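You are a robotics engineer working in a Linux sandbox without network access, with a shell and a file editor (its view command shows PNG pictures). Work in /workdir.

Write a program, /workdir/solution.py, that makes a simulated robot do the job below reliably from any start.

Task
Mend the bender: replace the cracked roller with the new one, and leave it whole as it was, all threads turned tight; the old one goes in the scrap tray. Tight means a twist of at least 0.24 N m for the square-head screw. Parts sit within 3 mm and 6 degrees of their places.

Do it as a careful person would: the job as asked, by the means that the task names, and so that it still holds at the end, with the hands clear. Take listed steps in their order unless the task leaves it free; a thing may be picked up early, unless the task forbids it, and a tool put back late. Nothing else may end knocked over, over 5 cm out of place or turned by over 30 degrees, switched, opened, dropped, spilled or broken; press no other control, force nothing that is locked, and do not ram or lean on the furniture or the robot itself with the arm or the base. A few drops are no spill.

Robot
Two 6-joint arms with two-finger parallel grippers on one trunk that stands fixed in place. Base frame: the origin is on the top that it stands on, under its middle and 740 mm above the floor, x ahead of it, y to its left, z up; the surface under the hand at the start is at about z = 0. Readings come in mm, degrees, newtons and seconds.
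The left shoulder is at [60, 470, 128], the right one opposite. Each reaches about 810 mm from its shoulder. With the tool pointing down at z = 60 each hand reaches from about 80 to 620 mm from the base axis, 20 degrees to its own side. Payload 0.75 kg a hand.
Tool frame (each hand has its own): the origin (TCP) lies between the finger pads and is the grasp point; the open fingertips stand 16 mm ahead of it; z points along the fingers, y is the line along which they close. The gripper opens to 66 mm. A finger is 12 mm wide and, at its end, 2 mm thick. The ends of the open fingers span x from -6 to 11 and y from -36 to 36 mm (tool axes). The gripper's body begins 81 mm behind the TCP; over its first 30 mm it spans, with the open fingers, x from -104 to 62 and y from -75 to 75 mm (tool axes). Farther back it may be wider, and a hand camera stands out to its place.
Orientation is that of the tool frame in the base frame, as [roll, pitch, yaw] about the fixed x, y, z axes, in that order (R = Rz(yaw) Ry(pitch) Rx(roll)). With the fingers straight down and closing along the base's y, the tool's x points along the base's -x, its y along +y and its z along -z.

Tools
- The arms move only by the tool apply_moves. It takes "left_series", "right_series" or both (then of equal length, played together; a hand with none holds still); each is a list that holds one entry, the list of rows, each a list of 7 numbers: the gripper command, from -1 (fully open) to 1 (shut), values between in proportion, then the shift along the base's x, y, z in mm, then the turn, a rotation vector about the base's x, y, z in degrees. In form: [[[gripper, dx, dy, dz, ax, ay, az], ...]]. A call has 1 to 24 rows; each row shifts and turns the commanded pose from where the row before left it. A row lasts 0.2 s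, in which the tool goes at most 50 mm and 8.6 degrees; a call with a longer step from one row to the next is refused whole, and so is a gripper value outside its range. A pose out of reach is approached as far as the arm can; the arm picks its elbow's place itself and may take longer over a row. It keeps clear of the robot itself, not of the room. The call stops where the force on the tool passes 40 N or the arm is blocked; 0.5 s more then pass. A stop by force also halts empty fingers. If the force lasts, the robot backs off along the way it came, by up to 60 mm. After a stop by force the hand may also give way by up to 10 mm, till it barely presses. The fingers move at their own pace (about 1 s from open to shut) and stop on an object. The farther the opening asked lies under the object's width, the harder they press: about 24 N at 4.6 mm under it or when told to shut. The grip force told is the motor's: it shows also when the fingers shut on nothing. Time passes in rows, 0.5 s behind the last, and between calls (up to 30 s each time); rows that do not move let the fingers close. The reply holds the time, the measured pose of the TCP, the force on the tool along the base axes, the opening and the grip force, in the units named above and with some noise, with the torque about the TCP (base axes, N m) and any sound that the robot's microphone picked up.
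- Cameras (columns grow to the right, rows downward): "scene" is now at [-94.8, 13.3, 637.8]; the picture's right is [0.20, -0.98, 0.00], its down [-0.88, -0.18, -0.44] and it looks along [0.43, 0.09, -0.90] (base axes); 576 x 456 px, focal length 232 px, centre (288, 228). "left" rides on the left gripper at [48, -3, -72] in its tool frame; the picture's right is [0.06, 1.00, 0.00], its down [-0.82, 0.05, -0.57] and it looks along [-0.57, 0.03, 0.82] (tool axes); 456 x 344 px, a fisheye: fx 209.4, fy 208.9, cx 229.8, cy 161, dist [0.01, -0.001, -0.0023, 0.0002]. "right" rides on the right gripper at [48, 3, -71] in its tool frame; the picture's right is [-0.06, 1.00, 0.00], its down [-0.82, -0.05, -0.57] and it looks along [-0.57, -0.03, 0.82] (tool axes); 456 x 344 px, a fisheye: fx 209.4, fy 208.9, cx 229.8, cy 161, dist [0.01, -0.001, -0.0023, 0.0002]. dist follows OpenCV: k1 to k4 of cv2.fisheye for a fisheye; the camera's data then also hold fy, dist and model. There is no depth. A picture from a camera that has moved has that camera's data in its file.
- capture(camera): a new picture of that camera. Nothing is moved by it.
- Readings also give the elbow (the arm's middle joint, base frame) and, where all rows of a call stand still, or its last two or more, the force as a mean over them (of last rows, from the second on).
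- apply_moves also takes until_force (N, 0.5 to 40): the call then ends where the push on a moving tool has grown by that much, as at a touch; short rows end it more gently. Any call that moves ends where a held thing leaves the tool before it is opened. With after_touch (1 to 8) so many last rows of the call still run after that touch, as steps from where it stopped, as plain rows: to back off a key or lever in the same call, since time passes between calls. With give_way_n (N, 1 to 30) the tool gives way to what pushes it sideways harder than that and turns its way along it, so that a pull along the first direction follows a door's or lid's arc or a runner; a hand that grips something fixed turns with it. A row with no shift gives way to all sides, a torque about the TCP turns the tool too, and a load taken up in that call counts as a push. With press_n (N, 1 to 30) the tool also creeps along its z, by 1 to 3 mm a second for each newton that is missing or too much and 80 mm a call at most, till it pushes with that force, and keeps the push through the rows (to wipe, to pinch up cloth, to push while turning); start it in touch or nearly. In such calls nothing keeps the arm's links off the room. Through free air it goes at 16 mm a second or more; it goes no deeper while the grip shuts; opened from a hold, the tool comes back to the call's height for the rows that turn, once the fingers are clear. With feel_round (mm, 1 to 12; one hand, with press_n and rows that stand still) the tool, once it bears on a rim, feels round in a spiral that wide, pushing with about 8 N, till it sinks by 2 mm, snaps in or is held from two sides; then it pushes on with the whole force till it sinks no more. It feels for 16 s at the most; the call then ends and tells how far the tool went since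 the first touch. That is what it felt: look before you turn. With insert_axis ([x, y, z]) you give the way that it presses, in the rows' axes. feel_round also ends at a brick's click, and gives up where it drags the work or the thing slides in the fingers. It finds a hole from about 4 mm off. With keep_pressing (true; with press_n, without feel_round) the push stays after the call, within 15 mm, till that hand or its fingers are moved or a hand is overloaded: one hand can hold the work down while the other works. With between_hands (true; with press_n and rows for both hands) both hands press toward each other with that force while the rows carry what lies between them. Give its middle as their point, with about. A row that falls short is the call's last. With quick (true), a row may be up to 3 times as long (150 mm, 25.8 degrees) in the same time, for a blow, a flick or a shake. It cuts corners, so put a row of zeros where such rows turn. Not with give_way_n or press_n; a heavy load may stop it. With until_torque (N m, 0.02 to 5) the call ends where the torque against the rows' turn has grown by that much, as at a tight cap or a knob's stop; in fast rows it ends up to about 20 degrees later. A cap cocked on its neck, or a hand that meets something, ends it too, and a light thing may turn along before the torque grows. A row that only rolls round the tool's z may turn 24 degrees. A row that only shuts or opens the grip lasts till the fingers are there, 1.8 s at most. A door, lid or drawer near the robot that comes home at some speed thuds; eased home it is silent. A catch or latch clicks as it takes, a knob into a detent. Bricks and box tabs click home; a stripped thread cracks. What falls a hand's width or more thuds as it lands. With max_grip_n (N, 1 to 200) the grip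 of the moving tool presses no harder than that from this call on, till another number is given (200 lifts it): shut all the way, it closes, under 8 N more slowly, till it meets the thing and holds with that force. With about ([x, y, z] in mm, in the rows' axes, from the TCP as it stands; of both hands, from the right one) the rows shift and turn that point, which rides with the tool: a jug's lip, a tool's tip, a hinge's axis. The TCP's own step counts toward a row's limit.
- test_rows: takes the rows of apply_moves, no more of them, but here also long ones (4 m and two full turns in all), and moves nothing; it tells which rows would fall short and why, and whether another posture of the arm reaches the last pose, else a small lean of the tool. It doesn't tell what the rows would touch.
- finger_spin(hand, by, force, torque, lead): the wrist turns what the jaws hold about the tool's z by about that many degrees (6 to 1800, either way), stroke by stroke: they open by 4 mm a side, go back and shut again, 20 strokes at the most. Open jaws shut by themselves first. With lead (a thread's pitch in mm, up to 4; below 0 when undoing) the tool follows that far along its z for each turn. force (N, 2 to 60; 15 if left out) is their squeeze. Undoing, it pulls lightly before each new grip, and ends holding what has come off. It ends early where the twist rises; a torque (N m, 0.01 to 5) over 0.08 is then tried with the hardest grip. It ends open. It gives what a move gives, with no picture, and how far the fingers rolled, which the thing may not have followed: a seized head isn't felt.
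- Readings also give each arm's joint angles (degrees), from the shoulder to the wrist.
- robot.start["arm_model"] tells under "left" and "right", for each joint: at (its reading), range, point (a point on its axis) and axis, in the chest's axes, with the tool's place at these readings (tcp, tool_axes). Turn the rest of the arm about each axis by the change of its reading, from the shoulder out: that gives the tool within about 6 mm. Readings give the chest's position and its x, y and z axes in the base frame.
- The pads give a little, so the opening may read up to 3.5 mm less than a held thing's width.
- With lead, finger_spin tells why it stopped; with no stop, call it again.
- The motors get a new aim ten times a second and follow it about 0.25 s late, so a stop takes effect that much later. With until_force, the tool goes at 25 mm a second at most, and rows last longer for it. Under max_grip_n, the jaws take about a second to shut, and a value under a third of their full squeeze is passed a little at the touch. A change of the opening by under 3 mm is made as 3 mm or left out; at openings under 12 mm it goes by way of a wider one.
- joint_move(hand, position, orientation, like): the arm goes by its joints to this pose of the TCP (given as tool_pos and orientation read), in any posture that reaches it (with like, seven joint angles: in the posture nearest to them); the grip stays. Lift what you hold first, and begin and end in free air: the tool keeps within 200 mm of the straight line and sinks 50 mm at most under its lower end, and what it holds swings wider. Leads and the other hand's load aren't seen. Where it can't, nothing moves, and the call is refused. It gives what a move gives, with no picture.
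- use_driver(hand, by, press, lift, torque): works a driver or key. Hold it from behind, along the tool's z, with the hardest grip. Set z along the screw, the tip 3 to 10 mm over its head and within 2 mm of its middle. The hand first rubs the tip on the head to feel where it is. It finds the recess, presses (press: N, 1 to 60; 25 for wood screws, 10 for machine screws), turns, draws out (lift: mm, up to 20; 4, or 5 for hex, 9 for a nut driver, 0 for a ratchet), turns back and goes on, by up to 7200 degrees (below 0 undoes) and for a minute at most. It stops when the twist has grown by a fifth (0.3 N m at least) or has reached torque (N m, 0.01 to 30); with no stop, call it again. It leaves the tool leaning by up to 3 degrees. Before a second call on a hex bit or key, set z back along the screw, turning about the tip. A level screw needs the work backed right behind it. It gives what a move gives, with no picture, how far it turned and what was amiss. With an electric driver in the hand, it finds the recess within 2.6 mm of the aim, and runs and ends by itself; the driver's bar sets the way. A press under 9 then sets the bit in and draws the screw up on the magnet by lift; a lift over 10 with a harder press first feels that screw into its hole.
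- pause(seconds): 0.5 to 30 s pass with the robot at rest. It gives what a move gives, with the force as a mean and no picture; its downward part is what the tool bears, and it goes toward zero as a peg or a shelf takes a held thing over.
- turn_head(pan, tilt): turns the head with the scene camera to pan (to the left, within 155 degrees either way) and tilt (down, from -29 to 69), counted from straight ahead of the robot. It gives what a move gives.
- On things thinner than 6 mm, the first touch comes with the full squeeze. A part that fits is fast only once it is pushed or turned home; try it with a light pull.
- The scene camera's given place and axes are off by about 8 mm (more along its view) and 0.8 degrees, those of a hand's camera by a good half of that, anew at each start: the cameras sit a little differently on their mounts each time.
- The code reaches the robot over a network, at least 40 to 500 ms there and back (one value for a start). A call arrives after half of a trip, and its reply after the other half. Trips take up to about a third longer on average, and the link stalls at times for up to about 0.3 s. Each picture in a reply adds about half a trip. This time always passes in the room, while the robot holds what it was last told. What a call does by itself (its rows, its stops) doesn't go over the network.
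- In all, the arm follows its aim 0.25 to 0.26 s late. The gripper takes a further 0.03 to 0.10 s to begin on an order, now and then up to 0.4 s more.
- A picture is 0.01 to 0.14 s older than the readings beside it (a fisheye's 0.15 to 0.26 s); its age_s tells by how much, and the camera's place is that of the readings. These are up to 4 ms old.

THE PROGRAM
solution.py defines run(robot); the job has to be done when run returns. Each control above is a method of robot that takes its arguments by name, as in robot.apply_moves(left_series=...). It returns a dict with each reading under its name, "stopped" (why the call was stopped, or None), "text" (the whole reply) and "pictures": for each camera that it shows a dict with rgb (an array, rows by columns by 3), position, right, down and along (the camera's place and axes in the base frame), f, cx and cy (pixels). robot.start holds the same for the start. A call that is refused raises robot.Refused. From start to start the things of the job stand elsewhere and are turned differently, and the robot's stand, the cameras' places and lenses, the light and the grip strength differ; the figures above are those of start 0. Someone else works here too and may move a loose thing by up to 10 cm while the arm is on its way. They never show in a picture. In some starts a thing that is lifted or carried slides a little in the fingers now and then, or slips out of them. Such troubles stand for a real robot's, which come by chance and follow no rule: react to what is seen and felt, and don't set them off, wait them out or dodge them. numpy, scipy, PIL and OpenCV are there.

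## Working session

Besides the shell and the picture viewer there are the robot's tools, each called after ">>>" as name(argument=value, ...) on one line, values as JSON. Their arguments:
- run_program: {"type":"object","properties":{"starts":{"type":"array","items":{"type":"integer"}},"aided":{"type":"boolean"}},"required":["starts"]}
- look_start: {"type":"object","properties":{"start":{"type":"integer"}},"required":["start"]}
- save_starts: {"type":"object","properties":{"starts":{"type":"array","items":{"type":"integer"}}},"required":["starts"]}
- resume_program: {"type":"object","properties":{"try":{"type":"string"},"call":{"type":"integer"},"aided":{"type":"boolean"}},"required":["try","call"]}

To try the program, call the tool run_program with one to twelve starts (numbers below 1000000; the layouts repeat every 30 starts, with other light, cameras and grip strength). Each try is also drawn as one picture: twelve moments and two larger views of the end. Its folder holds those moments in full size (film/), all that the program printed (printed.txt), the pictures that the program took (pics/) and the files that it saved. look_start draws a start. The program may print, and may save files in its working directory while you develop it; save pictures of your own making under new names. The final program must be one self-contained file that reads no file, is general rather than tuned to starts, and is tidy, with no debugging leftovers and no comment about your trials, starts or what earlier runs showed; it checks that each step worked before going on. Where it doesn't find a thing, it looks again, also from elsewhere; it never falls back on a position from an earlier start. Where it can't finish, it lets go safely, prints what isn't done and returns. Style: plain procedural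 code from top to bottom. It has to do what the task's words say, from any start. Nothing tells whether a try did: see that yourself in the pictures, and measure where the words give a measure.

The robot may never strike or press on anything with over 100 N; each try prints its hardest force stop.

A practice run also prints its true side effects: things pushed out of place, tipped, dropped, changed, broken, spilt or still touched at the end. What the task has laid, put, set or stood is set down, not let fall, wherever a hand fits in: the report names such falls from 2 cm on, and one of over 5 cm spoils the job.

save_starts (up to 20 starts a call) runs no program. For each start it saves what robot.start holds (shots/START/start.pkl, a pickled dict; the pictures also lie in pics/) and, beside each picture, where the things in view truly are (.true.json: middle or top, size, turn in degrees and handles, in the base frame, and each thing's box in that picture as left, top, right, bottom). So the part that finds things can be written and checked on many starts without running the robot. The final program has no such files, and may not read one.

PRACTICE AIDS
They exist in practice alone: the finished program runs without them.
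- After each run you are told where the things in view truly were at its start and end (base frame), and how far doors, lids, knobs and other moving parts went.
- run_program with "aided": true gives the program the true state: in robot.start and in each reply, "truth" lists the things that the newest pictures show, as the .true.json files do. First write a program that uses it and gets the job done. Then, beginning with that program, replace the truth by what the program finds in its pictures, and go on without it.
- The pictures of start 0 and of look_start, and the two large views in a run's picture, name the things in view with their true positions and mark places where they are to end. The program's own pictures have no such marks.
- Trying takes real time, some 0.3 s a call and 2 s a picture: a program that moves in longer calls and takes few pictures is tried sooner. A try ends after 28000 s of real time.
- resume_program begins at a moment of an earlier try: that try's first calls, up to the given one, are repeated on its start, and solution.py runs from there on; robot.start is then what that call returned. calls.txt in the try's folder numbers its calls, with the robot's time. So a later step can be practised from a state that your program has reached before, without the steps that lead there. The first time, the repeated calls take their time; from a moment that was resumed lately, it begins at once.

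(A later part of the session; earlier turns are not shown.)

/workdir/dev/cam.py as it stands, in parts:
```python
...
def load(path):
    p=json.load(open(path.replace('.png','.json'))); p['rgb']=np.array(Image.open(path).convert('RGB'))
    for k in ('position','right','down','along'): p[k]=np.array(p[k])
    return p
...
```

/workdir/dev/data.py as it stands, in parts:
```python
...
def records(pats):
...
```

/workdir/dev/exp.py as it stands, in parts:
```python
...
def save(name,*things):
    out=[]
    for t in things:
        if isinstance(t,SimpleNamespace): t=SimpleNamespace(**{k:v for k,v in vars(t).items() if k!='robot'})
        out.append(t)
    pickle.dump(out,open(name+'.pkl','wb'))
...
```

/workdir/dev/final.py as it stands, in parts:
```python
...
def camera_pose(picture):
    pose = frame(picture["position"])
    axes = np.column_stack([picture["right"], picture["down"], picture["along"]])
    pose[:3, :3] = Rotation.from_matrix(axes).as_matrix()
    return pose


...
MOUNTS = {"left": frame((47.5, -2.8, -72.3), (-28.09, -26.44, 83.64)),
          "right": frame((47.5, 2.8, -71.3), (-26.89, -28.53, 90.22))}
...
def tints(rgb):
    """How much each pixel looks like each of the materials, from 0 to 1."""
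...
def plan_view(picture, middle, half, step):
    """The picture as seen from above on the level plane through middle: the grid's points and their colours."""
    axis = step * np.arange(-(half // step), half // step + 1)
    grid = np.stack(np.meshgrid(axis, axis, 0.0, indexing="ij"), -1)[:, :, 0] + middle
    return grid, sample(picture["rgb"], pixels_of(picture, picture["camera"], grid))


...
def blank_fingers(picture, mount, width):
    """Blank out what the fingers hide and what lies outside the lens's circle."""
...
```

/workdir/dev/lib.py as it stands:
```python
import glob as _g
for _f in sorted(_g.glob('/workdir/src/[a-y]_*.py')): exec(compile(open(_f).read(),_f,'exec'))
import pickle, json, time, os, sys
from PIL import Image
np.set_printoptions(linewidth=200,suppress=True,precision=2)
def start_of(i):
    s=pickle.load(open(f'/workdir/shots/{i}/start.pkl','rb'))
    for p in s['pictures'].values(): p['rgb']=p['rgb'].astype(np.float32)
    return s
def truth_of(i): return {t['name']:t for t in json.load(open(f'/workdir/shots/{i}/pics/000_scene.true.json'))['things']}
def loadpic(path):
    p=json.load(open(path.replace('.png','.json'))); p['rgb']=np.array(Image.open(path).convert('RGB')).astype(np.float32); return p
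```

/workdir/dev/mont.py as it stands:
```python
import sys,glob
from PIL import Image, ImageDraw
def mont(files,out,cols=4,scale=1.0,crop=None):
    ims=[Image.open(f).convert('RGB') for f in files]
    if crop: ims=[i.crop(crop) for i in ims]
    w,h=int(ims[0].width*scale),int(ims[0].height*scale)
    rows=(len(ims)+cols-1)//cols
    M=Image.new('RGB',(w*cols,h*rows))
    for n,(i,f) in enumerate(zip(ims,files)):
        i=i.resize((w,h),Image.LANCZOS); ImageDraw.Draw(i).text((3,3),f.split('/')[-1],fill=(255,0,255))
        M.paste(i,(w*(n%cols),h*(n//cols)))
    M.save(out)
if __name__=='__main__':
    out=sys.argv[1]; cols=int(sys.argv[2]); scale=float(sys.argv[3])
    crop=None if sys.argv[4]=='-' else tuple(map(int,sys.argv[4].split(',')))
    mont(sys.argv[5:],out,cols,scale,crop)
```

View /tmp/m.png

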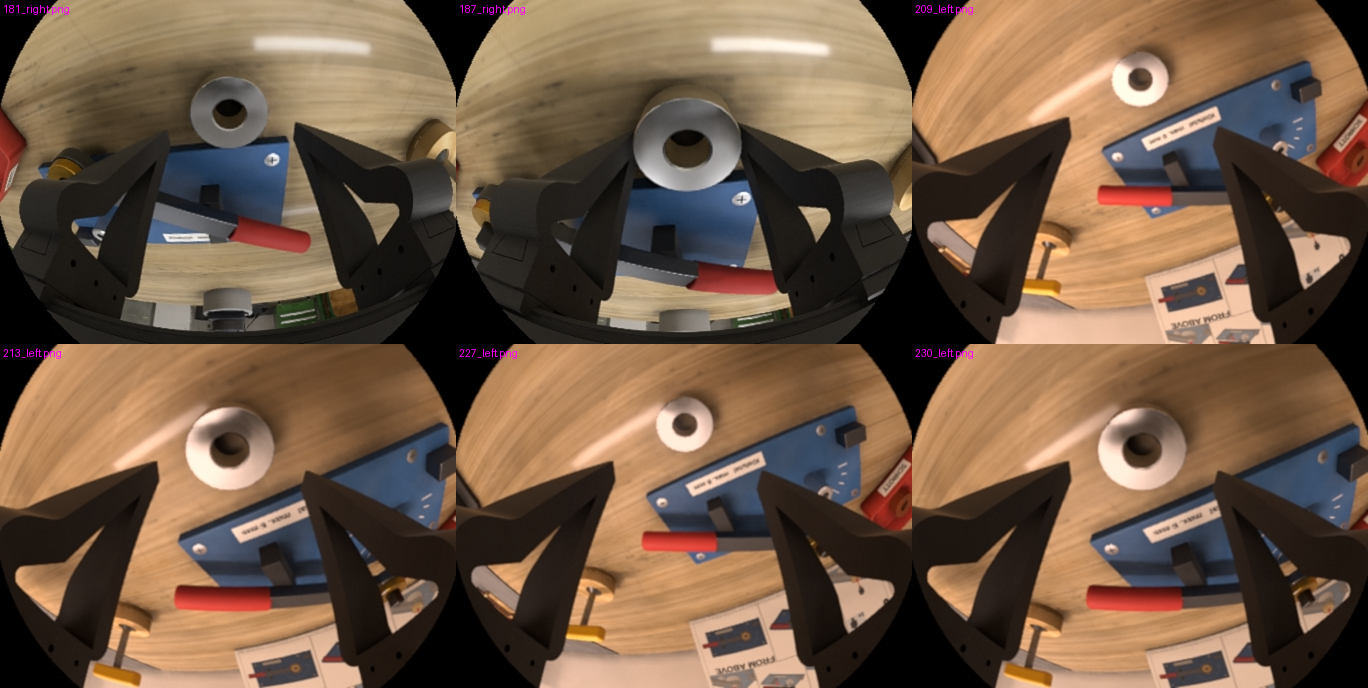

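```bash
cd /workdir && cat dev/data.py; ls shots | tr '\n' ' '; python3 - <<'E'
exec(open('/workdir/dev/lib.py').read())
P='runs/038_start63/pics/'
for f,pts in (('213_left',dict(roller=(205,115),roller2=(235,132),roller3=(262,95),finger=(120,170),finger2=(340,180),label=(245,180),wood=(300,40),blue=(330,190))),('181_right',dict(roller=(205,115),roller2=(230,138),finger=(130,175),finger2=(330,165),wood=(330,90),blue=(250,175)))):
    p=loadpic(P+f+'.png')
    for k,(x,y) in pts.items():
        c=p['rgb'][y-2:y+3,x-2:x+3].mean((0,1)); l=np.log(c+10); print(f,k,c.round(),'warm %.2f sunny %.2f sum %.2f'%(l[0]-l[1],l[1]-l[2],l[0]-l[2]), {a:round(float(b),2) for a,b in tints(c).items() if b>0})
E
```

```text
exec(open('/workdir/dev/lib.py').read())
import glob
def records(pats):
    for pat in pats:
      for f in sorted(glob.glob(f'/workdir/runs/{pat}/meta.pkl')):
        for m in pickle.load(open(f,'rb')):
            m['run']=f.split('/')[-2]
            p=dict(m['pic']); p['rgb']=p['rgb'].astype(np.float32); p['camera']=m.get('camera',camera_pose(p))
            if m['name']!='scene':
                if 'tool' not in m: continue
                m['raw']=p['rgb']; p['rgb']=blank_fingers(p,np.linalg.inv(m['tool'])@m['camera'],m['width'])
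            m['p']=p; yield m
def t_roller(m,age):
    t=m['truth'].get('cracked roller' if age=='old' else 'new roller')
    return None if t is None else frame(np.array(t['centre'])-[0,0,11])
def t_lever(m):
    t=m['truth']['bending lever']; return frame(t['centre'],(0,0,t['yaw']+90))@frame((0,95.25,-32))
def draw(m,pose,outline,scale=3,half=90,centre=None):
    p=m['p']; pts=np.vstack([a[0] for a in outline((np.linalg.inv(pose)@p['camera'])[:3,3])]); px=pixels_of(p,p['camera'],carry(pose,pts))
    im=np.where(np.isnan(p['rgb']),m.get('raw',p['rgb'])*0.5+[40,0,40],p['rgb']); im=(255*(im/255)**0.7).astype(np.uint8); im=cv2.resize(im,None,fx=scale,fy=scale,interpolation=cv2.INTER_CUBIC)
    for x,y in (px+0.5)*scale-0.5:
        if abs(x)<5000 and abs(y)<5000: cv2.circle(im,(int(round(x)),int(round(y))),1,(0,255,0),-1)
    if half:
        c=((px.mean(0) if centre is None else pixels_of(p,p['camera'],carry(pose,centre)))*scale); im=cv2.getRectSubPix(im,(int(2*half*scale),int(2*half*scale)),(float(round(c[0]))+.5,float(round(c[1]))+.5))
    cv2.putText(im,f"{m['run']} {m['call']}",(4,14),0,.45,(255,255,0),1); return im
def sheet(ims,cols,out='/workdir/pics/v1.png'):
    h=max(i.shape[0] for i in ims); w=max(i.shape[1] for i in ims); S=np.zeros((h*((len(ims)+cols-1)//cols),w*cols,3),np.uint8)
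    for k,i in enumerate(ims): S[k//cols*h:k//cols*h+i.shape[0],k%cols*w:k%cols*w+i.shape[1]]=i
    Image.fromarray(S).save(out)

def t_lever3(m):
    tr=m['truth']; tl=tr['bending lever']['tilt']; d=tr['cover disc']['centre'][2]-tr['bending lever']['centre'][2]-19
    pitch=np.degrees((d+.7)/95) if tl else 0
    return frame(tr['bending lever']['centre'],(0,0,tr['bending lever']['yaw']+90))@frame(turn=(pitch,0,0))@frame((0,95.25,-32))
0 1 10 11 12 13 14 15 16 17 18 19 2 20 21 22 23 24 25 26 27 28 29 3 4 5 6 7 8 9 213_left roller [255. 247. 227.] warm 0.03 sunny 0.08 sum 0.11 {'steel': 1.0}
213_left roller2 [254. 216. 195.] warm 0.16 sunny 0.10 sum 0.25 {'steel': 0.17, 'wood': 0.69}
213_left roller3 [154. 127. 111.] warm 0.18 sunny 0.13 sum 0.31 {'wood': 1.0}
213_left finger [25. 18. 15.] warm 0.22 sunny 0.14 sum 0.36 {'wood': 1.0}
213_left finger2 [30. 21. 16.] warm 0.24 sunny 0.18 sum 0.42 {'wood': 1.0}
213_left label [200. 176. 165.] warm 0.12 sunny 0.06 sum 0.18 {'steel': 0.6, 'wood': 0.22}
213_left wood [110.  76.  47.] warm 0.33 sunny 0.41 sum 0.74 {'rust': 0.18, 'wood': 0.73}
213_left blue [29. 21. 16.] warm 0.22 sunny 0.17 sum 0.39 {'wood': 1.0}
181_right roller [110. 107. 104.] warm 0.03 sunny 0.02 sum 0.05 {'steel': 1.0}
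181_right roller2 [111. 108. 104.] warm 0.03 sunny 0.03 sum 0.06 {'steel': 1.0}
181_right finger [33. 30. 27.] warm 0.07 sunny 0.08 sum 0.16 {'steel': 0.77, 'wood': 0.05}
181_right finger2 [23. 22. 22.] warm 0.03 sunny 0.01 sum 0.04 {'steel': 1.0}
181_right wood [185. 161. 125.] warm 0.13 sunny 0.24 sum 0.37 {'wood': 1.0}
181_right blue [ 49.  72. 104.] warm -0.34 sunny -0.33 sum -0.67 {'blue': 1.0}
```

>>> save_starts(starts=[1000,1001,1002,1003,1004,1005,1006,1007,1008,1009,1010,1011,1012,1013,1014,1015,1016,1017,1018,1019])

```text
shots/1000: start.pkl, pics/000_scene.true.json, pics/000_right.true.json, pics/000_left.true.json
shots/1001: start.pkl, pics/000_scene.true.json, pics/000_right.true.json, pics/000_left.true.json
shots/1002: start.pkl, pics/000_scene.true.json, pics/000_right.true.json, pics/000_left.true.json
shots/1003: start.pkl, pics/000_scene.true.json, pics/000_right.true.json, pics/000_left.true.json
shots/1004: start.pkl, pics/000_scene.true.json, pics/000_right.true.json, pics/000_left.true.json
shots/1005: start.pkl, pics/000_scene.true.json, pics/000_right.true.json, pics/000_left.true.json
shots/1006: start.pkl, pics/000_scene.true.json, pics/000_right.true.json, pics/000_left.true.json
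shots/1007: start.pkl, pics/000_scene.true.json, pics/000_right.true.json, pics/000_left.true.json
shots/1008: start.pkl, pics/000_scene.true.json, pics/000_right.true.json, pics/000_left.true.json
shots/1009: start.pkl, pics/000_scene.true.json, pics/000_right.true.json, pics/000_left.true.json
shots/1010: start.pkl, pics/000_scene.true.json, pics/000_right.true.json, pics/000_left.true.json
shots/1011: start.pkl, pics/000_scene.true.json, pics/000_right.true.json, pics/000_left.true.json
shots/1012: start.pkl, pics/000_scene.true.json, pics/000_right.true.json, pics/000_left.true.json
shots/1013: start.pkl, pics/000_scene.true.json, pics/000_right.true.json, pics/000_left.true.json
shots/1014: start.pkl, pics/000_scene.true.json, pics/000_right.true.json, pics/000_left.true.json
shots/1015: start.pkl, pics/000_scene.true.json, pics/000_right.true.json, pics/000_left.true.json
shots/1016: start.pkl, pics/000_scene.true.json, pics/000_right.true.json, pics/000_left.true.json
shots/1017: start.pkl, pics/000_scene.true.json, pics/000_right.true.json, pics/000_left.true.json
shots/1018: start.pkl, pics/000_scene.true.json, pics/000_right.true.json, pics/000_left.true.json
shots/1019: start.pkl, pics/000_scene.true.json, pics/000_right.true.json, pics/000_left.true.json
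```

>>> save_starts(starts=[1020,1021,1022,1023,1024,1025,1026,1027,1028,1029,1030,1031,1032,1033,1034,1035,1036,1037,1038,1039])

```text
shots/1020: start.pkl, pics/000_scene.true.json, pics/000_right.true.json, pics/000_left.true.json
shots/1021: start.pkl, pics/000_scene.true.json, pics/000_right.true.json, pics/000_left.true.json
shots/1022: start.pkl, pics/000_scene.true.json, pics/000_right.true.json, pics/000_left.true.json
shots/1023: start.pkl, pics/000_scene.true.json, pics/000_right.true.json, pics/000_left.true.json
shots/1024: start.pkl, pics/000_scene.true.json, pics/000_right.true.json, pics/000_left.true.json
shots/1025: start.pkl, pics/000_scene.true.json, pics/000_right.true.json, pics/000_left.true.json
shots/1026: start.pkl, pics/000_scene.true.json, pics/000_right.true.json, pics/000_left.true.json
shots/1027: start.pkl, pics/000_scene.true.json, pics/000_right.true.json, pics/000_left.true.json
shots/1028: start.pkl, pics/000_scene.true.json, pics/000_right.true.json, pics/000_left.true.json
shots/1029: start.pkl, pics/000_scene.true.json, pics/000_right.true.json, pics/000_left.true.json
shots/1030: start.pkl, pics/000_scene.true.json, pics/000_right.true.json, pics/000_left.true.json
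shots/1031: start.pkl, pics/000_scene.true.json, pics/000_right.true.json, pics/000_left.true.json
shots/1032: start.pkl, pics/000_scene.true.json, pics/000_right.true.json, pics/000_left.true.json
shots/1033: start.pkl, pics/000_scene.true.json, pics/000_right.true.json, pics/000_left.true.json
shots/1034: start.pkl, pics/000_scene.true.json, pics/000_right.true.json, pics/000_left.true.json
shots/1035: start.pkl, pics/000_scene.true.json, pics/000_right.true.json, pics/000_left.true.json
shots/1036: start.pkl, pics/000_scene.true.json, pics/000_right.true.json, pics/000_left.true.json
shots/1037: start.pkl, pics/000_scene.true.json, pics/000_right.true.json, pics/000_left.true.json
shots/1038: start.pkl, pics/000_scene.true.json, pics/000_right.true.json, pics/000_left.true.json
shots/1039: start.pkl, pics/000_scene.true.json, pics/000_right.true.json, pics/000_left.true.json
```

>>> save_starts(starts=[1040,1041,1042,1043,1044,1045,1046,1047,1048,1049,1050,1051,1052,1053,1054,1055,1056,1057,1058,1059])

```text
shots/1040: start.pkl, pics/000_scene.true.json, pics/000_right.true.json, pics/000_left.true.json
shots/1041: start.pkl, pics/000_scene.true.json, pics/000_right.true.json, pics/000_left.true.json
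shots/1042: start.pkl, pics/000_scene.true.json, pics/000_right.true.json, pics/000_left.true.json
shots/1043: start.pkl, pics/000_scene.true.json, pics/000_right.true.json, pics/000_left.true.json
shots/1044: start.pkl, pics/000_scene.true.json, pics/000_right.true.json, pics/000_left.true.json
shots/1045: start.pkl, pics/000_scene.true.json, pics/000_right.true.json, pics/000_left.true.json
shots/1046: start.pkl, pics/000_scene.true.json, pics/000_right.true.json, pics/000_left.true.json
shots/1047: start.pkl, pics/000_scene.true.json, pics/000_right.true.json, pics/000_left.true.json
shots/1048: start.pkl, pics/000_scene.true.json, pics/000_right.true.json, pics/000_left.true.json
shots/1049: start.pkl, pics/000_scene.true.json, pics/000_right.true.json, pics/000_left.true.json
shots/1050: start.pkl, pics/000_scene.true.json, pics/000_right.true.json, pics/000_left.true.json
shots/1051: start.pkl, pics/000_scene.true.json, pics/000_right.true.json, pics/000_left.true.json
shots/1052: start.pkl, pics/000_scene.true.json, pics/000_right.true.json, pics/000_left.true.json
shots/1053: start.pkl, pics/000_scene.true.json, pics/000_right.true.json, pics/000_left.true.json
shots/1054: start.pkl, pics/000_scene.true.json, pics/000_right.true.json, pics/000_left.true.json
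shots/1055: start.pkl, pics/000_scene.true.json, pics/000_right.true.json, pics/000_left.true.json
shots/1056: start.pkl, pics/000_scene.true.json, pics/000_right.true.json, pics/000_left.true.json
shots/1057: start.pkl, pics/000_scene.true.json, pics/000_right.true.json, pics/000_left.true.json
shots/1058: start.pkl, pics/000_scene.true.json, pics/000_right.true.json, pics/000_left.true.json
shots/1059: start.pkl, pics/000_scene.true.json, pics/000_right.true.json, pics/000_left.true.json
```

>>> save_starts(starts=[1060,1061,1062,1063,1064,1065,1066,1067,1068,1069,1070,1071,1072,1073,1074,1075,1076,1077,1078,1079])

```text
shots/1060: start.pkl, pics/000_scene.true.json, pics/000_right.true.json, pics/000_left.true.json
shots/1061: start.pkl, pics/000_scene.true.json, pics/000_right.true.json, pics/000_left.true.json
shots/1062: start.pkl, pics/000_scene.true.json, pics/000_right.true.json, pics/000_left.true.json
shots/1063: start.pkl, pics/000_scene.true.json, pics/000_right.true.json, pics/000_left.true.json
shots/1064: start.pkl, pics/000_scene.true.json, pics/000_right.true.json, pics/000_left.true.json
shots/1065: start.pkl, pics/000_scene.true.json, pics/000_right.true.json, pics/000_left.true.json
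shots/1066: start.pkl, pics/000_scene.true.json, pics/000_right.true.json, pics/000_left.true.json
shots/1067: start.pkl, pics/000_scene.true.json, pics/000_right.true.json, pics/000_left.true.json
shots/1068: start.pkl, pics/000_scene.true.json, pics/000_right.true.json, pics/000_left.true.json
shots/1069: start.pkl, pics/000_scene.true.json, pics/000_right.true.json, pics/000_left.true.json
shots/1070: start.pkl, pics/000_scene.true.json, pics/000_right.true.json, pics/000_left.true.json
shots/1071: start.pkl, pics/000_scene.true.json, pics/000_right.true.json, pics/000_left.true.json
shots/1072: start.pkl, pics/000_scene.true.json, pics/000_right.true.json, pics/000_left.true.json
shots/1073: start.pkl, pics/000_scene.true.json, pics/000_right.true.json, pics/000_left.true.json
shots/1074: start.pkl, pics/000_scene.true.json, pics/000_right.true.json, pics/000_left.true.json
shots/1075: start.pkl, pics/000_scene.true.json, pics/000_right.true.json, pics/000_left.true.json
shots/1076: start.pkl, pics/000_scene.true.json, pics/000_right.true.json, pics/000_left.true.json
shots/1077: start.pkl, pics/000_scene.true.json, pics/000_right.true.json, pics/000_left.true.json
shots/1078: start.pkl, pics/000_scene.true.json, pics/000_right.true.json, pics/000_left.true.json
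shots/1079: start.pkl, pics/000_scene.true.json, pics/000_right.true.json, pics/000_left.true.json
```

>>> save_starts(starts=[1080,1081,1082,1083,1084,1085,1086,1087,1088,1089,1090,1091,1092,1093,1094,1095,1096,1097,1098,63])

```text
shots/1080: start.pkl, pics/000_scene.true.json, pics/000_right.true.json, pics/000_left.true.json
shots/1081: start.pkl, pics/000_scene.true.json, pics/000_right.true.json, pics/000_left.true.json
shots/1082: start.pkl, pics/000_scene.true.json, pics/000_right.true.json, pics/000_left.true.json
shots/1083: start.pkl, pics/000_scene.true.json, pics/000_right.true.json, pics/000_left.true.json
shots/1084: start.pkl, pics/000_scene.true.json, pics/000_right.true.json, pics/000_left.true.json
shots/1085: start.pkl, pics/000_scene.true.json, pics/000_right.true.json, pics/000_left.true.json
shots/1086: start.pkl, pics/000_scene.true.json, pics/000_right.true.json, pics/000_left.true.json
shots/1087: start.pkl, pics/000_scene.true.json, pics/000_right.true.json, pics/000_left.true.json
shots/1088: start.pkl, pics/000_scene.true.json, pics/000_right.true.json, pics/000_left.true.json
shots/1089: start.pkl, pics/000_scene.true.json, pics/000_right.true.json, pics/000_left.true.json
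shots/1090: start.pkl, pics/000_scene.true.json, pics/000_right.true.json, pics/000_left.true.json
shots/1091: start.pkl, pics/000_scene.true.json, pics/000_right.true.json, pics/000_left.true.json
shots/1092: start.pkl, pics/000_scene.true.json, pics/000_right.true.json, pics/000_left.true.json
shots/1093: start.pkl, pics/000_scene.true.json, pics/000_right.true.json, pics/000_left.true.json
shots/1094: start.pkl, pics/000_scene.true.json, pics/000_right.true.json, pics/000_left.true.json
shots/1095: start.pkl, pics/000_scene.true.json, pics/000_right.true.json, pics/000_left.true.json
shots/1096: start.pkl, pics/000_scene.true.json, pics/000_right.true.json, pics/000_left.true.json
shots/1097: start.pkl, pics/000_scene.true.json, pics/000_right.true.json, pics/000_left.true.json
shots/1098: start.pkl, pics/000_scene.true.json, pics/000_right.true.json, pics/000_left.true.json
shots/63: start.pkl, pics/000_scene.true.json, pics/000_right.true.json, pics/000_left.true.json
```

```bash
cd /workdir; cat > dev/t_cast.py <<'E'
exec(open('/workdir/dev/lib.py').read())
ids=sorted(map(int,os.listdir('shots'))); R=[]
for i in ids:
    s=start_of(i); row=[i]
    for c in ('left','right','scene'):
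        p=s['pictures'][c]; rgb=p['rgb']
        if c!='scene':
            b=blank_fingers(p,MOUNTS[c],66); m=np.isnan(b[...,0]); r,cc=np.indices(m.shape); m&=np.hypot(cc-228,r-172)<205
            m=cv2.erode(m.astype(np.uint8),np.ones((15,15)))>0
            v=rgb[m]; g=v.mean(1); v=v[(g<np.percentile(g,60))]; f=v.mean(0)
            w=rgb[(~np.isnan(b[...,0]))]
        else:
            v=rgb.reshape(-1,3); g=v.mean(1); v=v[g<np.percentile(g,6)]; f=v.mean(0); w=rgb.reshape(-1,3)
        l=np.log(w+1); wl=np.median(l[:,0]-l[:,1]),np.median(l[:,1]-l[:,2])
        row+=[f[1],np.log(f[0]/f[1]),np.log(f[1]/f[2]),np.median(w[:,1]),*wl]
    R.append(row)
R=np.array(R); np.save('/tmp/cast.npy',R)
for k,c in enumerate(('left','right','scene')):
    A=R[:,1+6*k:7+6*k]; print(c); print(np.percentile(A,[0,5,25,50,75,95,100],axis=0)); print(np.corrcoef(A.T).round(2))
print(R[R[:,0]==63])
E
python3 dev/t_cast.py; python3 dev/mont.py /tmp/m.png 8 0.4 - $(for i in $(seq 1000 1047); do echo shots/$i/pics/000_left.png; done)
```

```text
left
[[ 19.54  -0.03  -0.02 103.    -0.01   0.  ]
 [ 21.38   0.     0.04 112.45   0.04   0.09]
 [ 24.22   0.05   0.11 121.25   0.08   0.18]
 [ 26.8    0.08   0.14 131.     0.12   0.21]
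 [ 29.48   0.11   0.17 136.75   0.14   0.25]
 [ 31.85   0.17   0.22 151.55   0.18   0.3 ]
 [ 35.15   0.31   0.28 168.     0.3    0.35]]
[[ 1.   -0.17 -0.25  0.65 -0.04 -0.06]
 [-0.17  1.    0.74 -0.08  0.86  0.54]
 [-0.25  0.74  1.   -0.13  0.66  0.7 ]
 [ 0.65 -0.08 -0.13  1.    0.    0.03]
 [-0.04  0.86  0.66  0.    1.    0.8 ]
 [-0.06  0.54  0.7   0.03  0.8   1.  ]]
right
[[ 15.89  -0.11  -0.04 120.    -0.04  -0.01]
 [ 21.74  -0.01   0.03 133.45   0.01   0.04]
 [ 25.13   0.04   0.08 149.5    0.06   0.12]
 [ 27.41   0.07   0.12 161.     0.1    0.18]
 [ 30.61   0.11   0.16 173.     0.12   0.22]
 [ 35.47   0.16   0.21 185.     0.15   0.26]
 [ 54.98   0.21   0.24 254.     0.18   0.28]]
[[ 1.   -0.19 -0.17  0.75 -0.33 -0.15]
 [-0.19  1.    0.76 -0.15  0.8   0.43]
 [-0.17  0.76  1.   -0.1   0.66  0.67]
 [ 0.75 -0.15 -0.1   1.   -0.37 -0.15]
 [-0.33  0.8   0.66 -0.37  1.    0.75]
 [-0.15  0.43  0.67 -0.15  0.75  1.  ]]
scene
[[ 17.03  -0.05   0.01 111.    -0.02   0.03]
 [ 19.13  -0.01   0.05 115.     0.     0.07]
 [ 22.87   0.05   0.11 123.     0.04   0.11]
 [ 25.54   0.09   0.14 131.     0.07   0.15]
 [ 28.87   0.12   0.2  142.     0.1    0.18]
 [ 33.34   0.21   0.26 151.65   0.14   0.23]
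 [ 44.44   0.27   0.31 177.     0.19   0.26]]
[[ 1.   -0.23 -0.28  0.6  -0.03 -0.04]
 [-0.23  1.    0.68 -0.13  0.89  0.51]
 [-0.28  0.68  1.   -0.11  0.56  0.73]
 [ 0.6  -0.13 -0.11  1.   -0.22 -0.24]
 [-0.03  0.89  0.56 -0.22  1.    0.7 ]
 [-0.04  0.51  0.73 -0.24  0.7   1.  ]]
[[ 63.    26.13   0.31   0.27 116.     0.3    0.35  27.01   0.09   0.12 141.     0.13   0.22  20.34   0.07   0.14 115.     0.05   0.11]]
```

View /tmp/m.png

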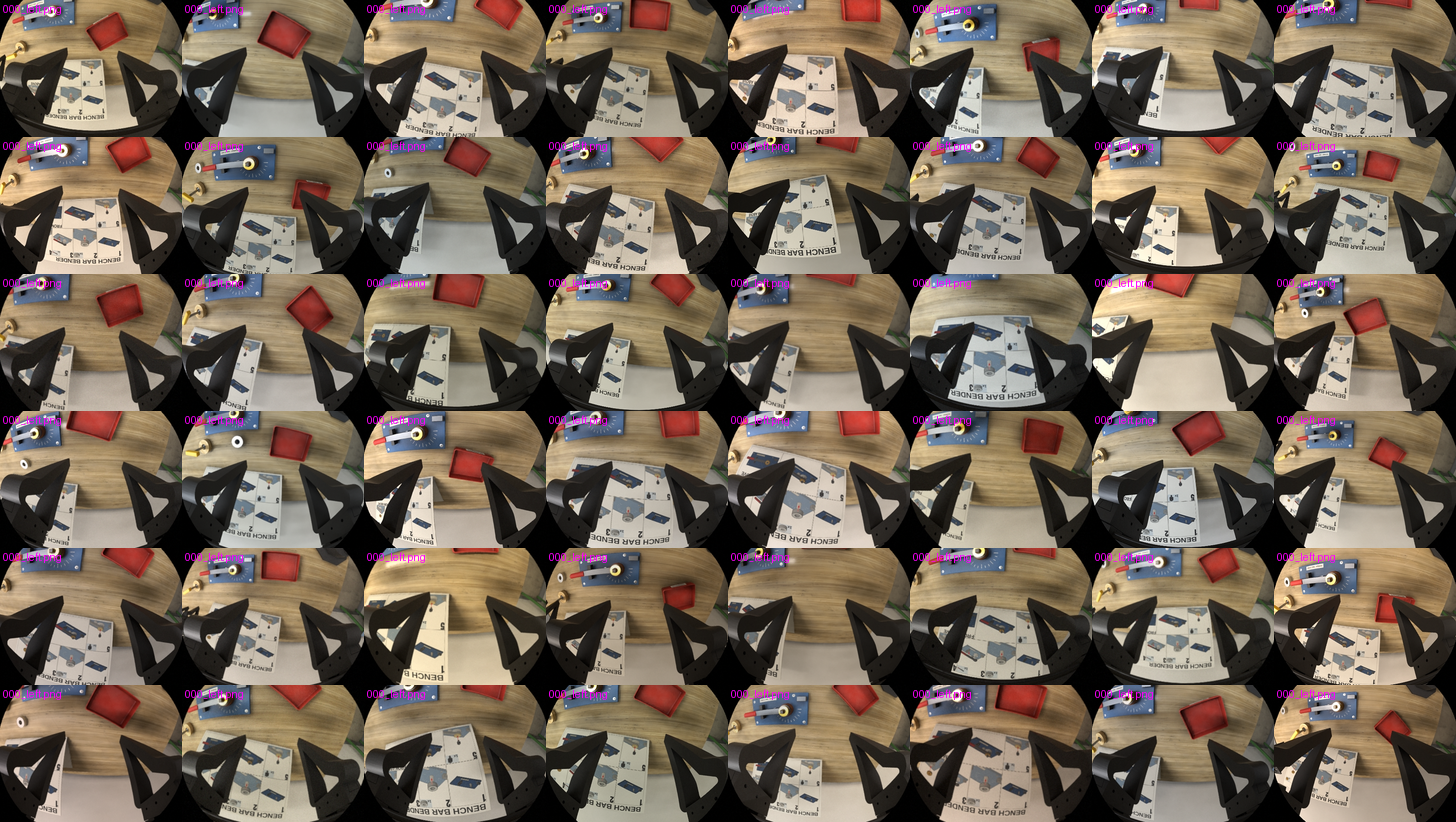

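```bash
cd /workdir && python3 - <<'E'
import numpy as np,sys
sys.path.insert(0,'dev')
from mont import mont
from PIL import Image, ImageDraw
R=np.load('/tmp/cast.npy'); fs=[]
for k,c in enumerate(('left','right','scene')):
    A=R[:,1+6*k:7+6*k]
    for i in (A[:,3].argmin(),A[:,3].argmax(),A[:,0].argmax(),(A[:,4]+A[:,5]).argmin(),(A[:,4]+A[:,5]).argmax(),(A[:,4]-A[:,5]).argmin()):
        fs.append(f'shots/{int(R[i,0])}/pics/000_{c}.png')
print(fs); mont(fs,'/tmp/m.png',6,0.55)
E
cat > dev/t_wood.py <<'E'
exec(open('/workdir/dev/data.py').read())
import collections
D=collections.defaultdict(list)
for m in records(['037_*']):
    p=m['p']
    mid=np.array([280,0,0.]) if m['name']=='scene' else p['camera'][:3,3]*(1,1,0)
    rgb=plan_view(p,mid,200,8)[1].reshape(-1,3); rgb=rgb[np.isfinite(rgb).all(1)]; l=np.log(rgb+1); w,s=l[:,0]-l[:,1],l[:,1]-l[:,2]
    k=(w+s>0.1)&(w<0.5)
    D[m['run'],m['name']].append((np.median(w[k]),np.median(s[k]),np.median(rgb[k,1])))
for k,v in D.items(): v=np.array(v); print(k,len(v),v.mean(0),v.std(0))
E
python3 dev/t_wood.py
```

```text
['shots/1058/pics/000_left.png', 'shots/1022/pics/000_left.png', 'shots/1079/pics/000_left.png', 'shots/1088/pics/000_left.png', 'shots/63/pics/000_left.png', 'shots/1077/pics/000_left.png', 'shots/1047/pics/000_right.png', 'shots/17/pics/000_right.png', 'shots/17/pics/000_right.png', 'shots/1088/pics/000_right.png', 'shots/1004/pics/000_right.png', 'shots/1087/pics/000_right.png', 'shots/1018/pics/000_scene.png', 'shots/1046/pics/000_scene.png', 'shots/11/pics/000_scene.png', 'shots/1083/pics/000_scene.png', 'shots/8/pics/000_scene.png', 'shots/29/pics/000_scene.png']
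('037_start30', 'scene') 10 [  0.13   0.28 138.1 ] [0.   0.   0.48]
('037_start30', 'right') 27 [  0.19   0.32 147.57] [ 0.01  0.01 15.2 ]
('037_start30', 'left') 13 [  0.15   0.33 155.28] [0.   0.01 9.9 ]
('037_start31', 'scene') 10 [  0.11   0.32 141.92] [0.   0.   1.15]
('037_start31', 'right') 25 [  0.18   0.38 126.57] [0.   0.01 7.94]
('037_start31', 'left') 16 [  0.18   0.38 140.84] [ 0.    0.01 12.43]
('037_start32', 'scene') 14 [  0.15   0.37 150.8 ] [0.   0.   1.27]
('037_start32', 'right') 6 [  0.14   0.35 147.11] [ 0.    0.01 10.96]
('037_start32', 'left') 38 [  0.19   0.38 143.68] [ 0.01  0.02 12.33]
('037_start33', 'scene') 14 [  0.12   0.3  165.05] [0.   0.   0.43]
('037_start33', 'right') 5 [  0.09   0.27 141.02] [ 0.    0.01 14.25]
('037_start33', 'left') 40 [  0.14   0.3  126.02] [ 0.01  0.01 11.39]
('037_start34', 'scene') 14 [  0.15   0.29 134.92] [0.  0.  0.5]
('037_start34', 'right') 32 [  0.16   0.31 127.32] [ 0.01  0.01 11.26]
('037_start34', 'left') 15 [  0.18   0.31 125.49] [0.01 0.01 9.12]
('037_start35', 'scene') 10 [  0.19   0.35 125.15] [0.   0.   1.14]
('037_start35', 'right') 18 [  0.13   0.29 135.18] [ 0.    0.01 11.51]
('037_start35', 'left') 23 [  0.13   0.3  127.55] [ 0.01  0.01 15.67]
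('037_start36', 'scene') 14 [  0.13   0.31 162.66] [0.   0.   0.51]
('037_start36', 'right') 29 [  0.15   0.27 133.26] [ 0.01  0.01 18.08]
('037_start36', 'left') 13 [  0.16   0.3  129.71] [ 0.01  0.02 16.7 ]
('037_start37', 'scene') 10 [  0.14   0.29 137.34] [0.   0.   0.86]
('037_start37', 'right') 34 [  0.16   0.34 121.32] [ 0.01  0.01 12.95]
('037_start37', 'left') 6 [  0.13   0.3  127.28] [0.   0.01 5.49]
('037_start38', 'scene') 10 [  0.12   0.28 134.06] [0.   0.   0.55]
('037_start38', 'left') 13 [  0.15   0.3  135.5 ] [ 0.01  0.02 12.19]
('037_start38', 'right') 23 [  0.13   0.29 139.08] [ 0.01  0.02 15.34]
('037_start39', 'scene') 14 [  0.     0.2  151.58] [0.   0.   0.55]
('037_start39', 'right') 26 [  0.11   0.27 142.02] [0.   0.01 8.43]
('037_start39', 'left') 23 [  0.09   0.28 148.86] [ 0.01  0.01 13.41]
('037_start40', 'scene') 10 [  0.11   0.25 166.05] [0.   0.   1.13]
('037_start40', 'right') 25 [  0.1    0.27 148.67] [ 0.    0.01 13.47]
('037_start40', 'left') 13 [  0.1    0.25 145.43] [ 0.01  0.02 14.61]
('037_start41', 'scene') 10 [  0.09   0.27 155.17] [0.   0.   0.25]
('037_start41', 'right') 1 [  0.1    0.26 163.83] [0. 0. 0.]
('037_start41', 'left') 45 [  0.1    0.3  139.86] [ 0.01  0.02 14.45]
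```

View /tmp/m.png

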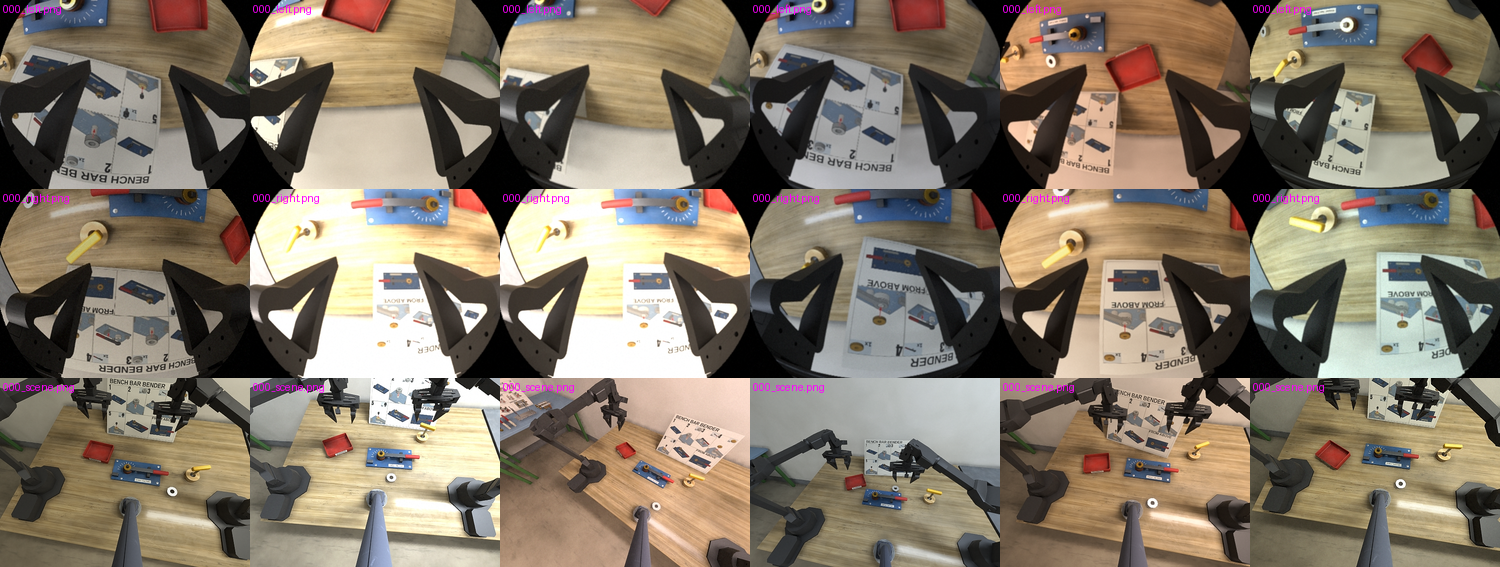

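```bash
cd /workdir && grep -n "take_picture" src/*.py dev/drive.py | cut -c1-150; ls -d runs/*/meta.pkl | wc -l; ls -d runs/0[23]*_start17; cat > dev/t_wb.py <<'E'
exec(open('/workdir/dev/data.py').read())
def est(p,half=200):
    rgb = plan_view(p, np.array([260, p["camera"][1, 3], 0]), half, 8)[1].reshape(-1, 3)
    rgb = rgb[(rgb.max(1) < 245) & (rgb.min(1) > 45)]
    return np.median(rgb / rgb[:, 1:2], axis=0),len(rgb)
A=[]
for f in sorted(glob.glob('/workdir/runs/0[23]*/meta.pkl')):
    M=pickle.load(open(f,'rb'))
    if not M or M[0]['call']>10: continue
    for c in ('left','right','scene'):
        ms=[m for m in M if m['name']==c]
        if not ms: continue
        p=dict(ms[0]['pic']); p['rgb']=p['rgb'].astype(np.float32); p['camera']=camera_pose(p)
        g,n=est(p); v=[]
        for m in ms[1:12]:
            if c!='scene' and 'tool' not in m: continue
            q=dict(m['pic']); q['rgb']=q['rgb'].astype(np.float32); q['camera']=m.get('camera',camera_pose(q))
            mid=np.array([280,0,0.]) if c=='scene' else q['camera'][:3,3]*(1,1,0)
            rgb=plan_view(q,mid,200,8)[1].reshape(-1,3); rgb=rgb[(rgb.max(1)<245)&(rgb.min(1)>45)&(rgb[:,0]>rgb[:,2]*1.08)]
            v.append(np.median(rgb/rgb[:,1:2],axis=0))
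        if not v: continue
        d=np.log(g/np.median(v,axis=0)); A.append([*g,*d,n])
        if np.abs(d).max()>0.035 or n<600 or '17' in f[-12:]: print(f[14:-9],c,g,d,n)
A=np.array(A); print(len(A)); print(np.percentile(A,[0,5,50,95,100],axis=0).round(3))
E
python3 dev/t_wb.py
```

```text
src/c_see.py:39:def take_picture(robot, camera):
src/f_look.py:46:        picture = take_picture(shop.robot, "scene")
src/f_look.py:64:    picture = take_picture(shop.robot, arm.name)
src/g_job.py:69:        seat = seat_camera(arm.name, [(take_picture(shop.robot, arm.name), arm.width)])
dev/drive.py:50:        roll(arm, 2); rest(arm); take_picture(shop.robot,arm.name); note('back',arm,TRUTH['square-head screw'])
dev/drive.py:66:        roll(arm, d); h=heading_of(tool_pose(arm)); w=arm.width; t,r=mz(arm,7); take_picture(shop.robot,'scene'); note(d,t*100,f'h {h:
65
runs/035_start17
020_start0 left [1.11 1.   0.8 ] [-0.02  0.    0.05] 1620
022_start1 left [1.14 1.   0.79] [-0.02  0.    0.08] 1040
022_start7 right [1.18 1.   0.75] [-0.02  0.    0.05] 1177
030_start20 left [1.08 1.   0.76] [ 0.01  0.   -0.04] 1880
034_start7 right [1.19 1.   0.73] [-0.02  0.    0.04] 1860
035_start17 left [1.19 1.   0.76] [0. 0. 0.] 1786
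035_start17 right [1.18 1.   0.8 ] [ 0.01  0.   -0.06] 425
035_start17 scene [1.15 1.   0.76] [-0.    0.    0.01] 2418
035_start25 left [1.21 1.   0.69] [ 0.02  0.   -0.05] 1765
035_start28 left [1.16 1.   0.71] [ 0.01  0.   -0.04] 1851
169
[[   1.      1.      0.66   -0.02    0.     -0.06  425.  ]
 [   1.08    1.      0.69   -0.01    0.     -0.03 1350.2 ]
 [   1.15    1.      0.75   -0.      0.      0.01 1861.  ]
 [   1.23    1.      0.8     0.01    0.      0.03 2489.4 ]
 [   1.27    1.      0.83    0.03    0.      0.07 2528.  ]]
```

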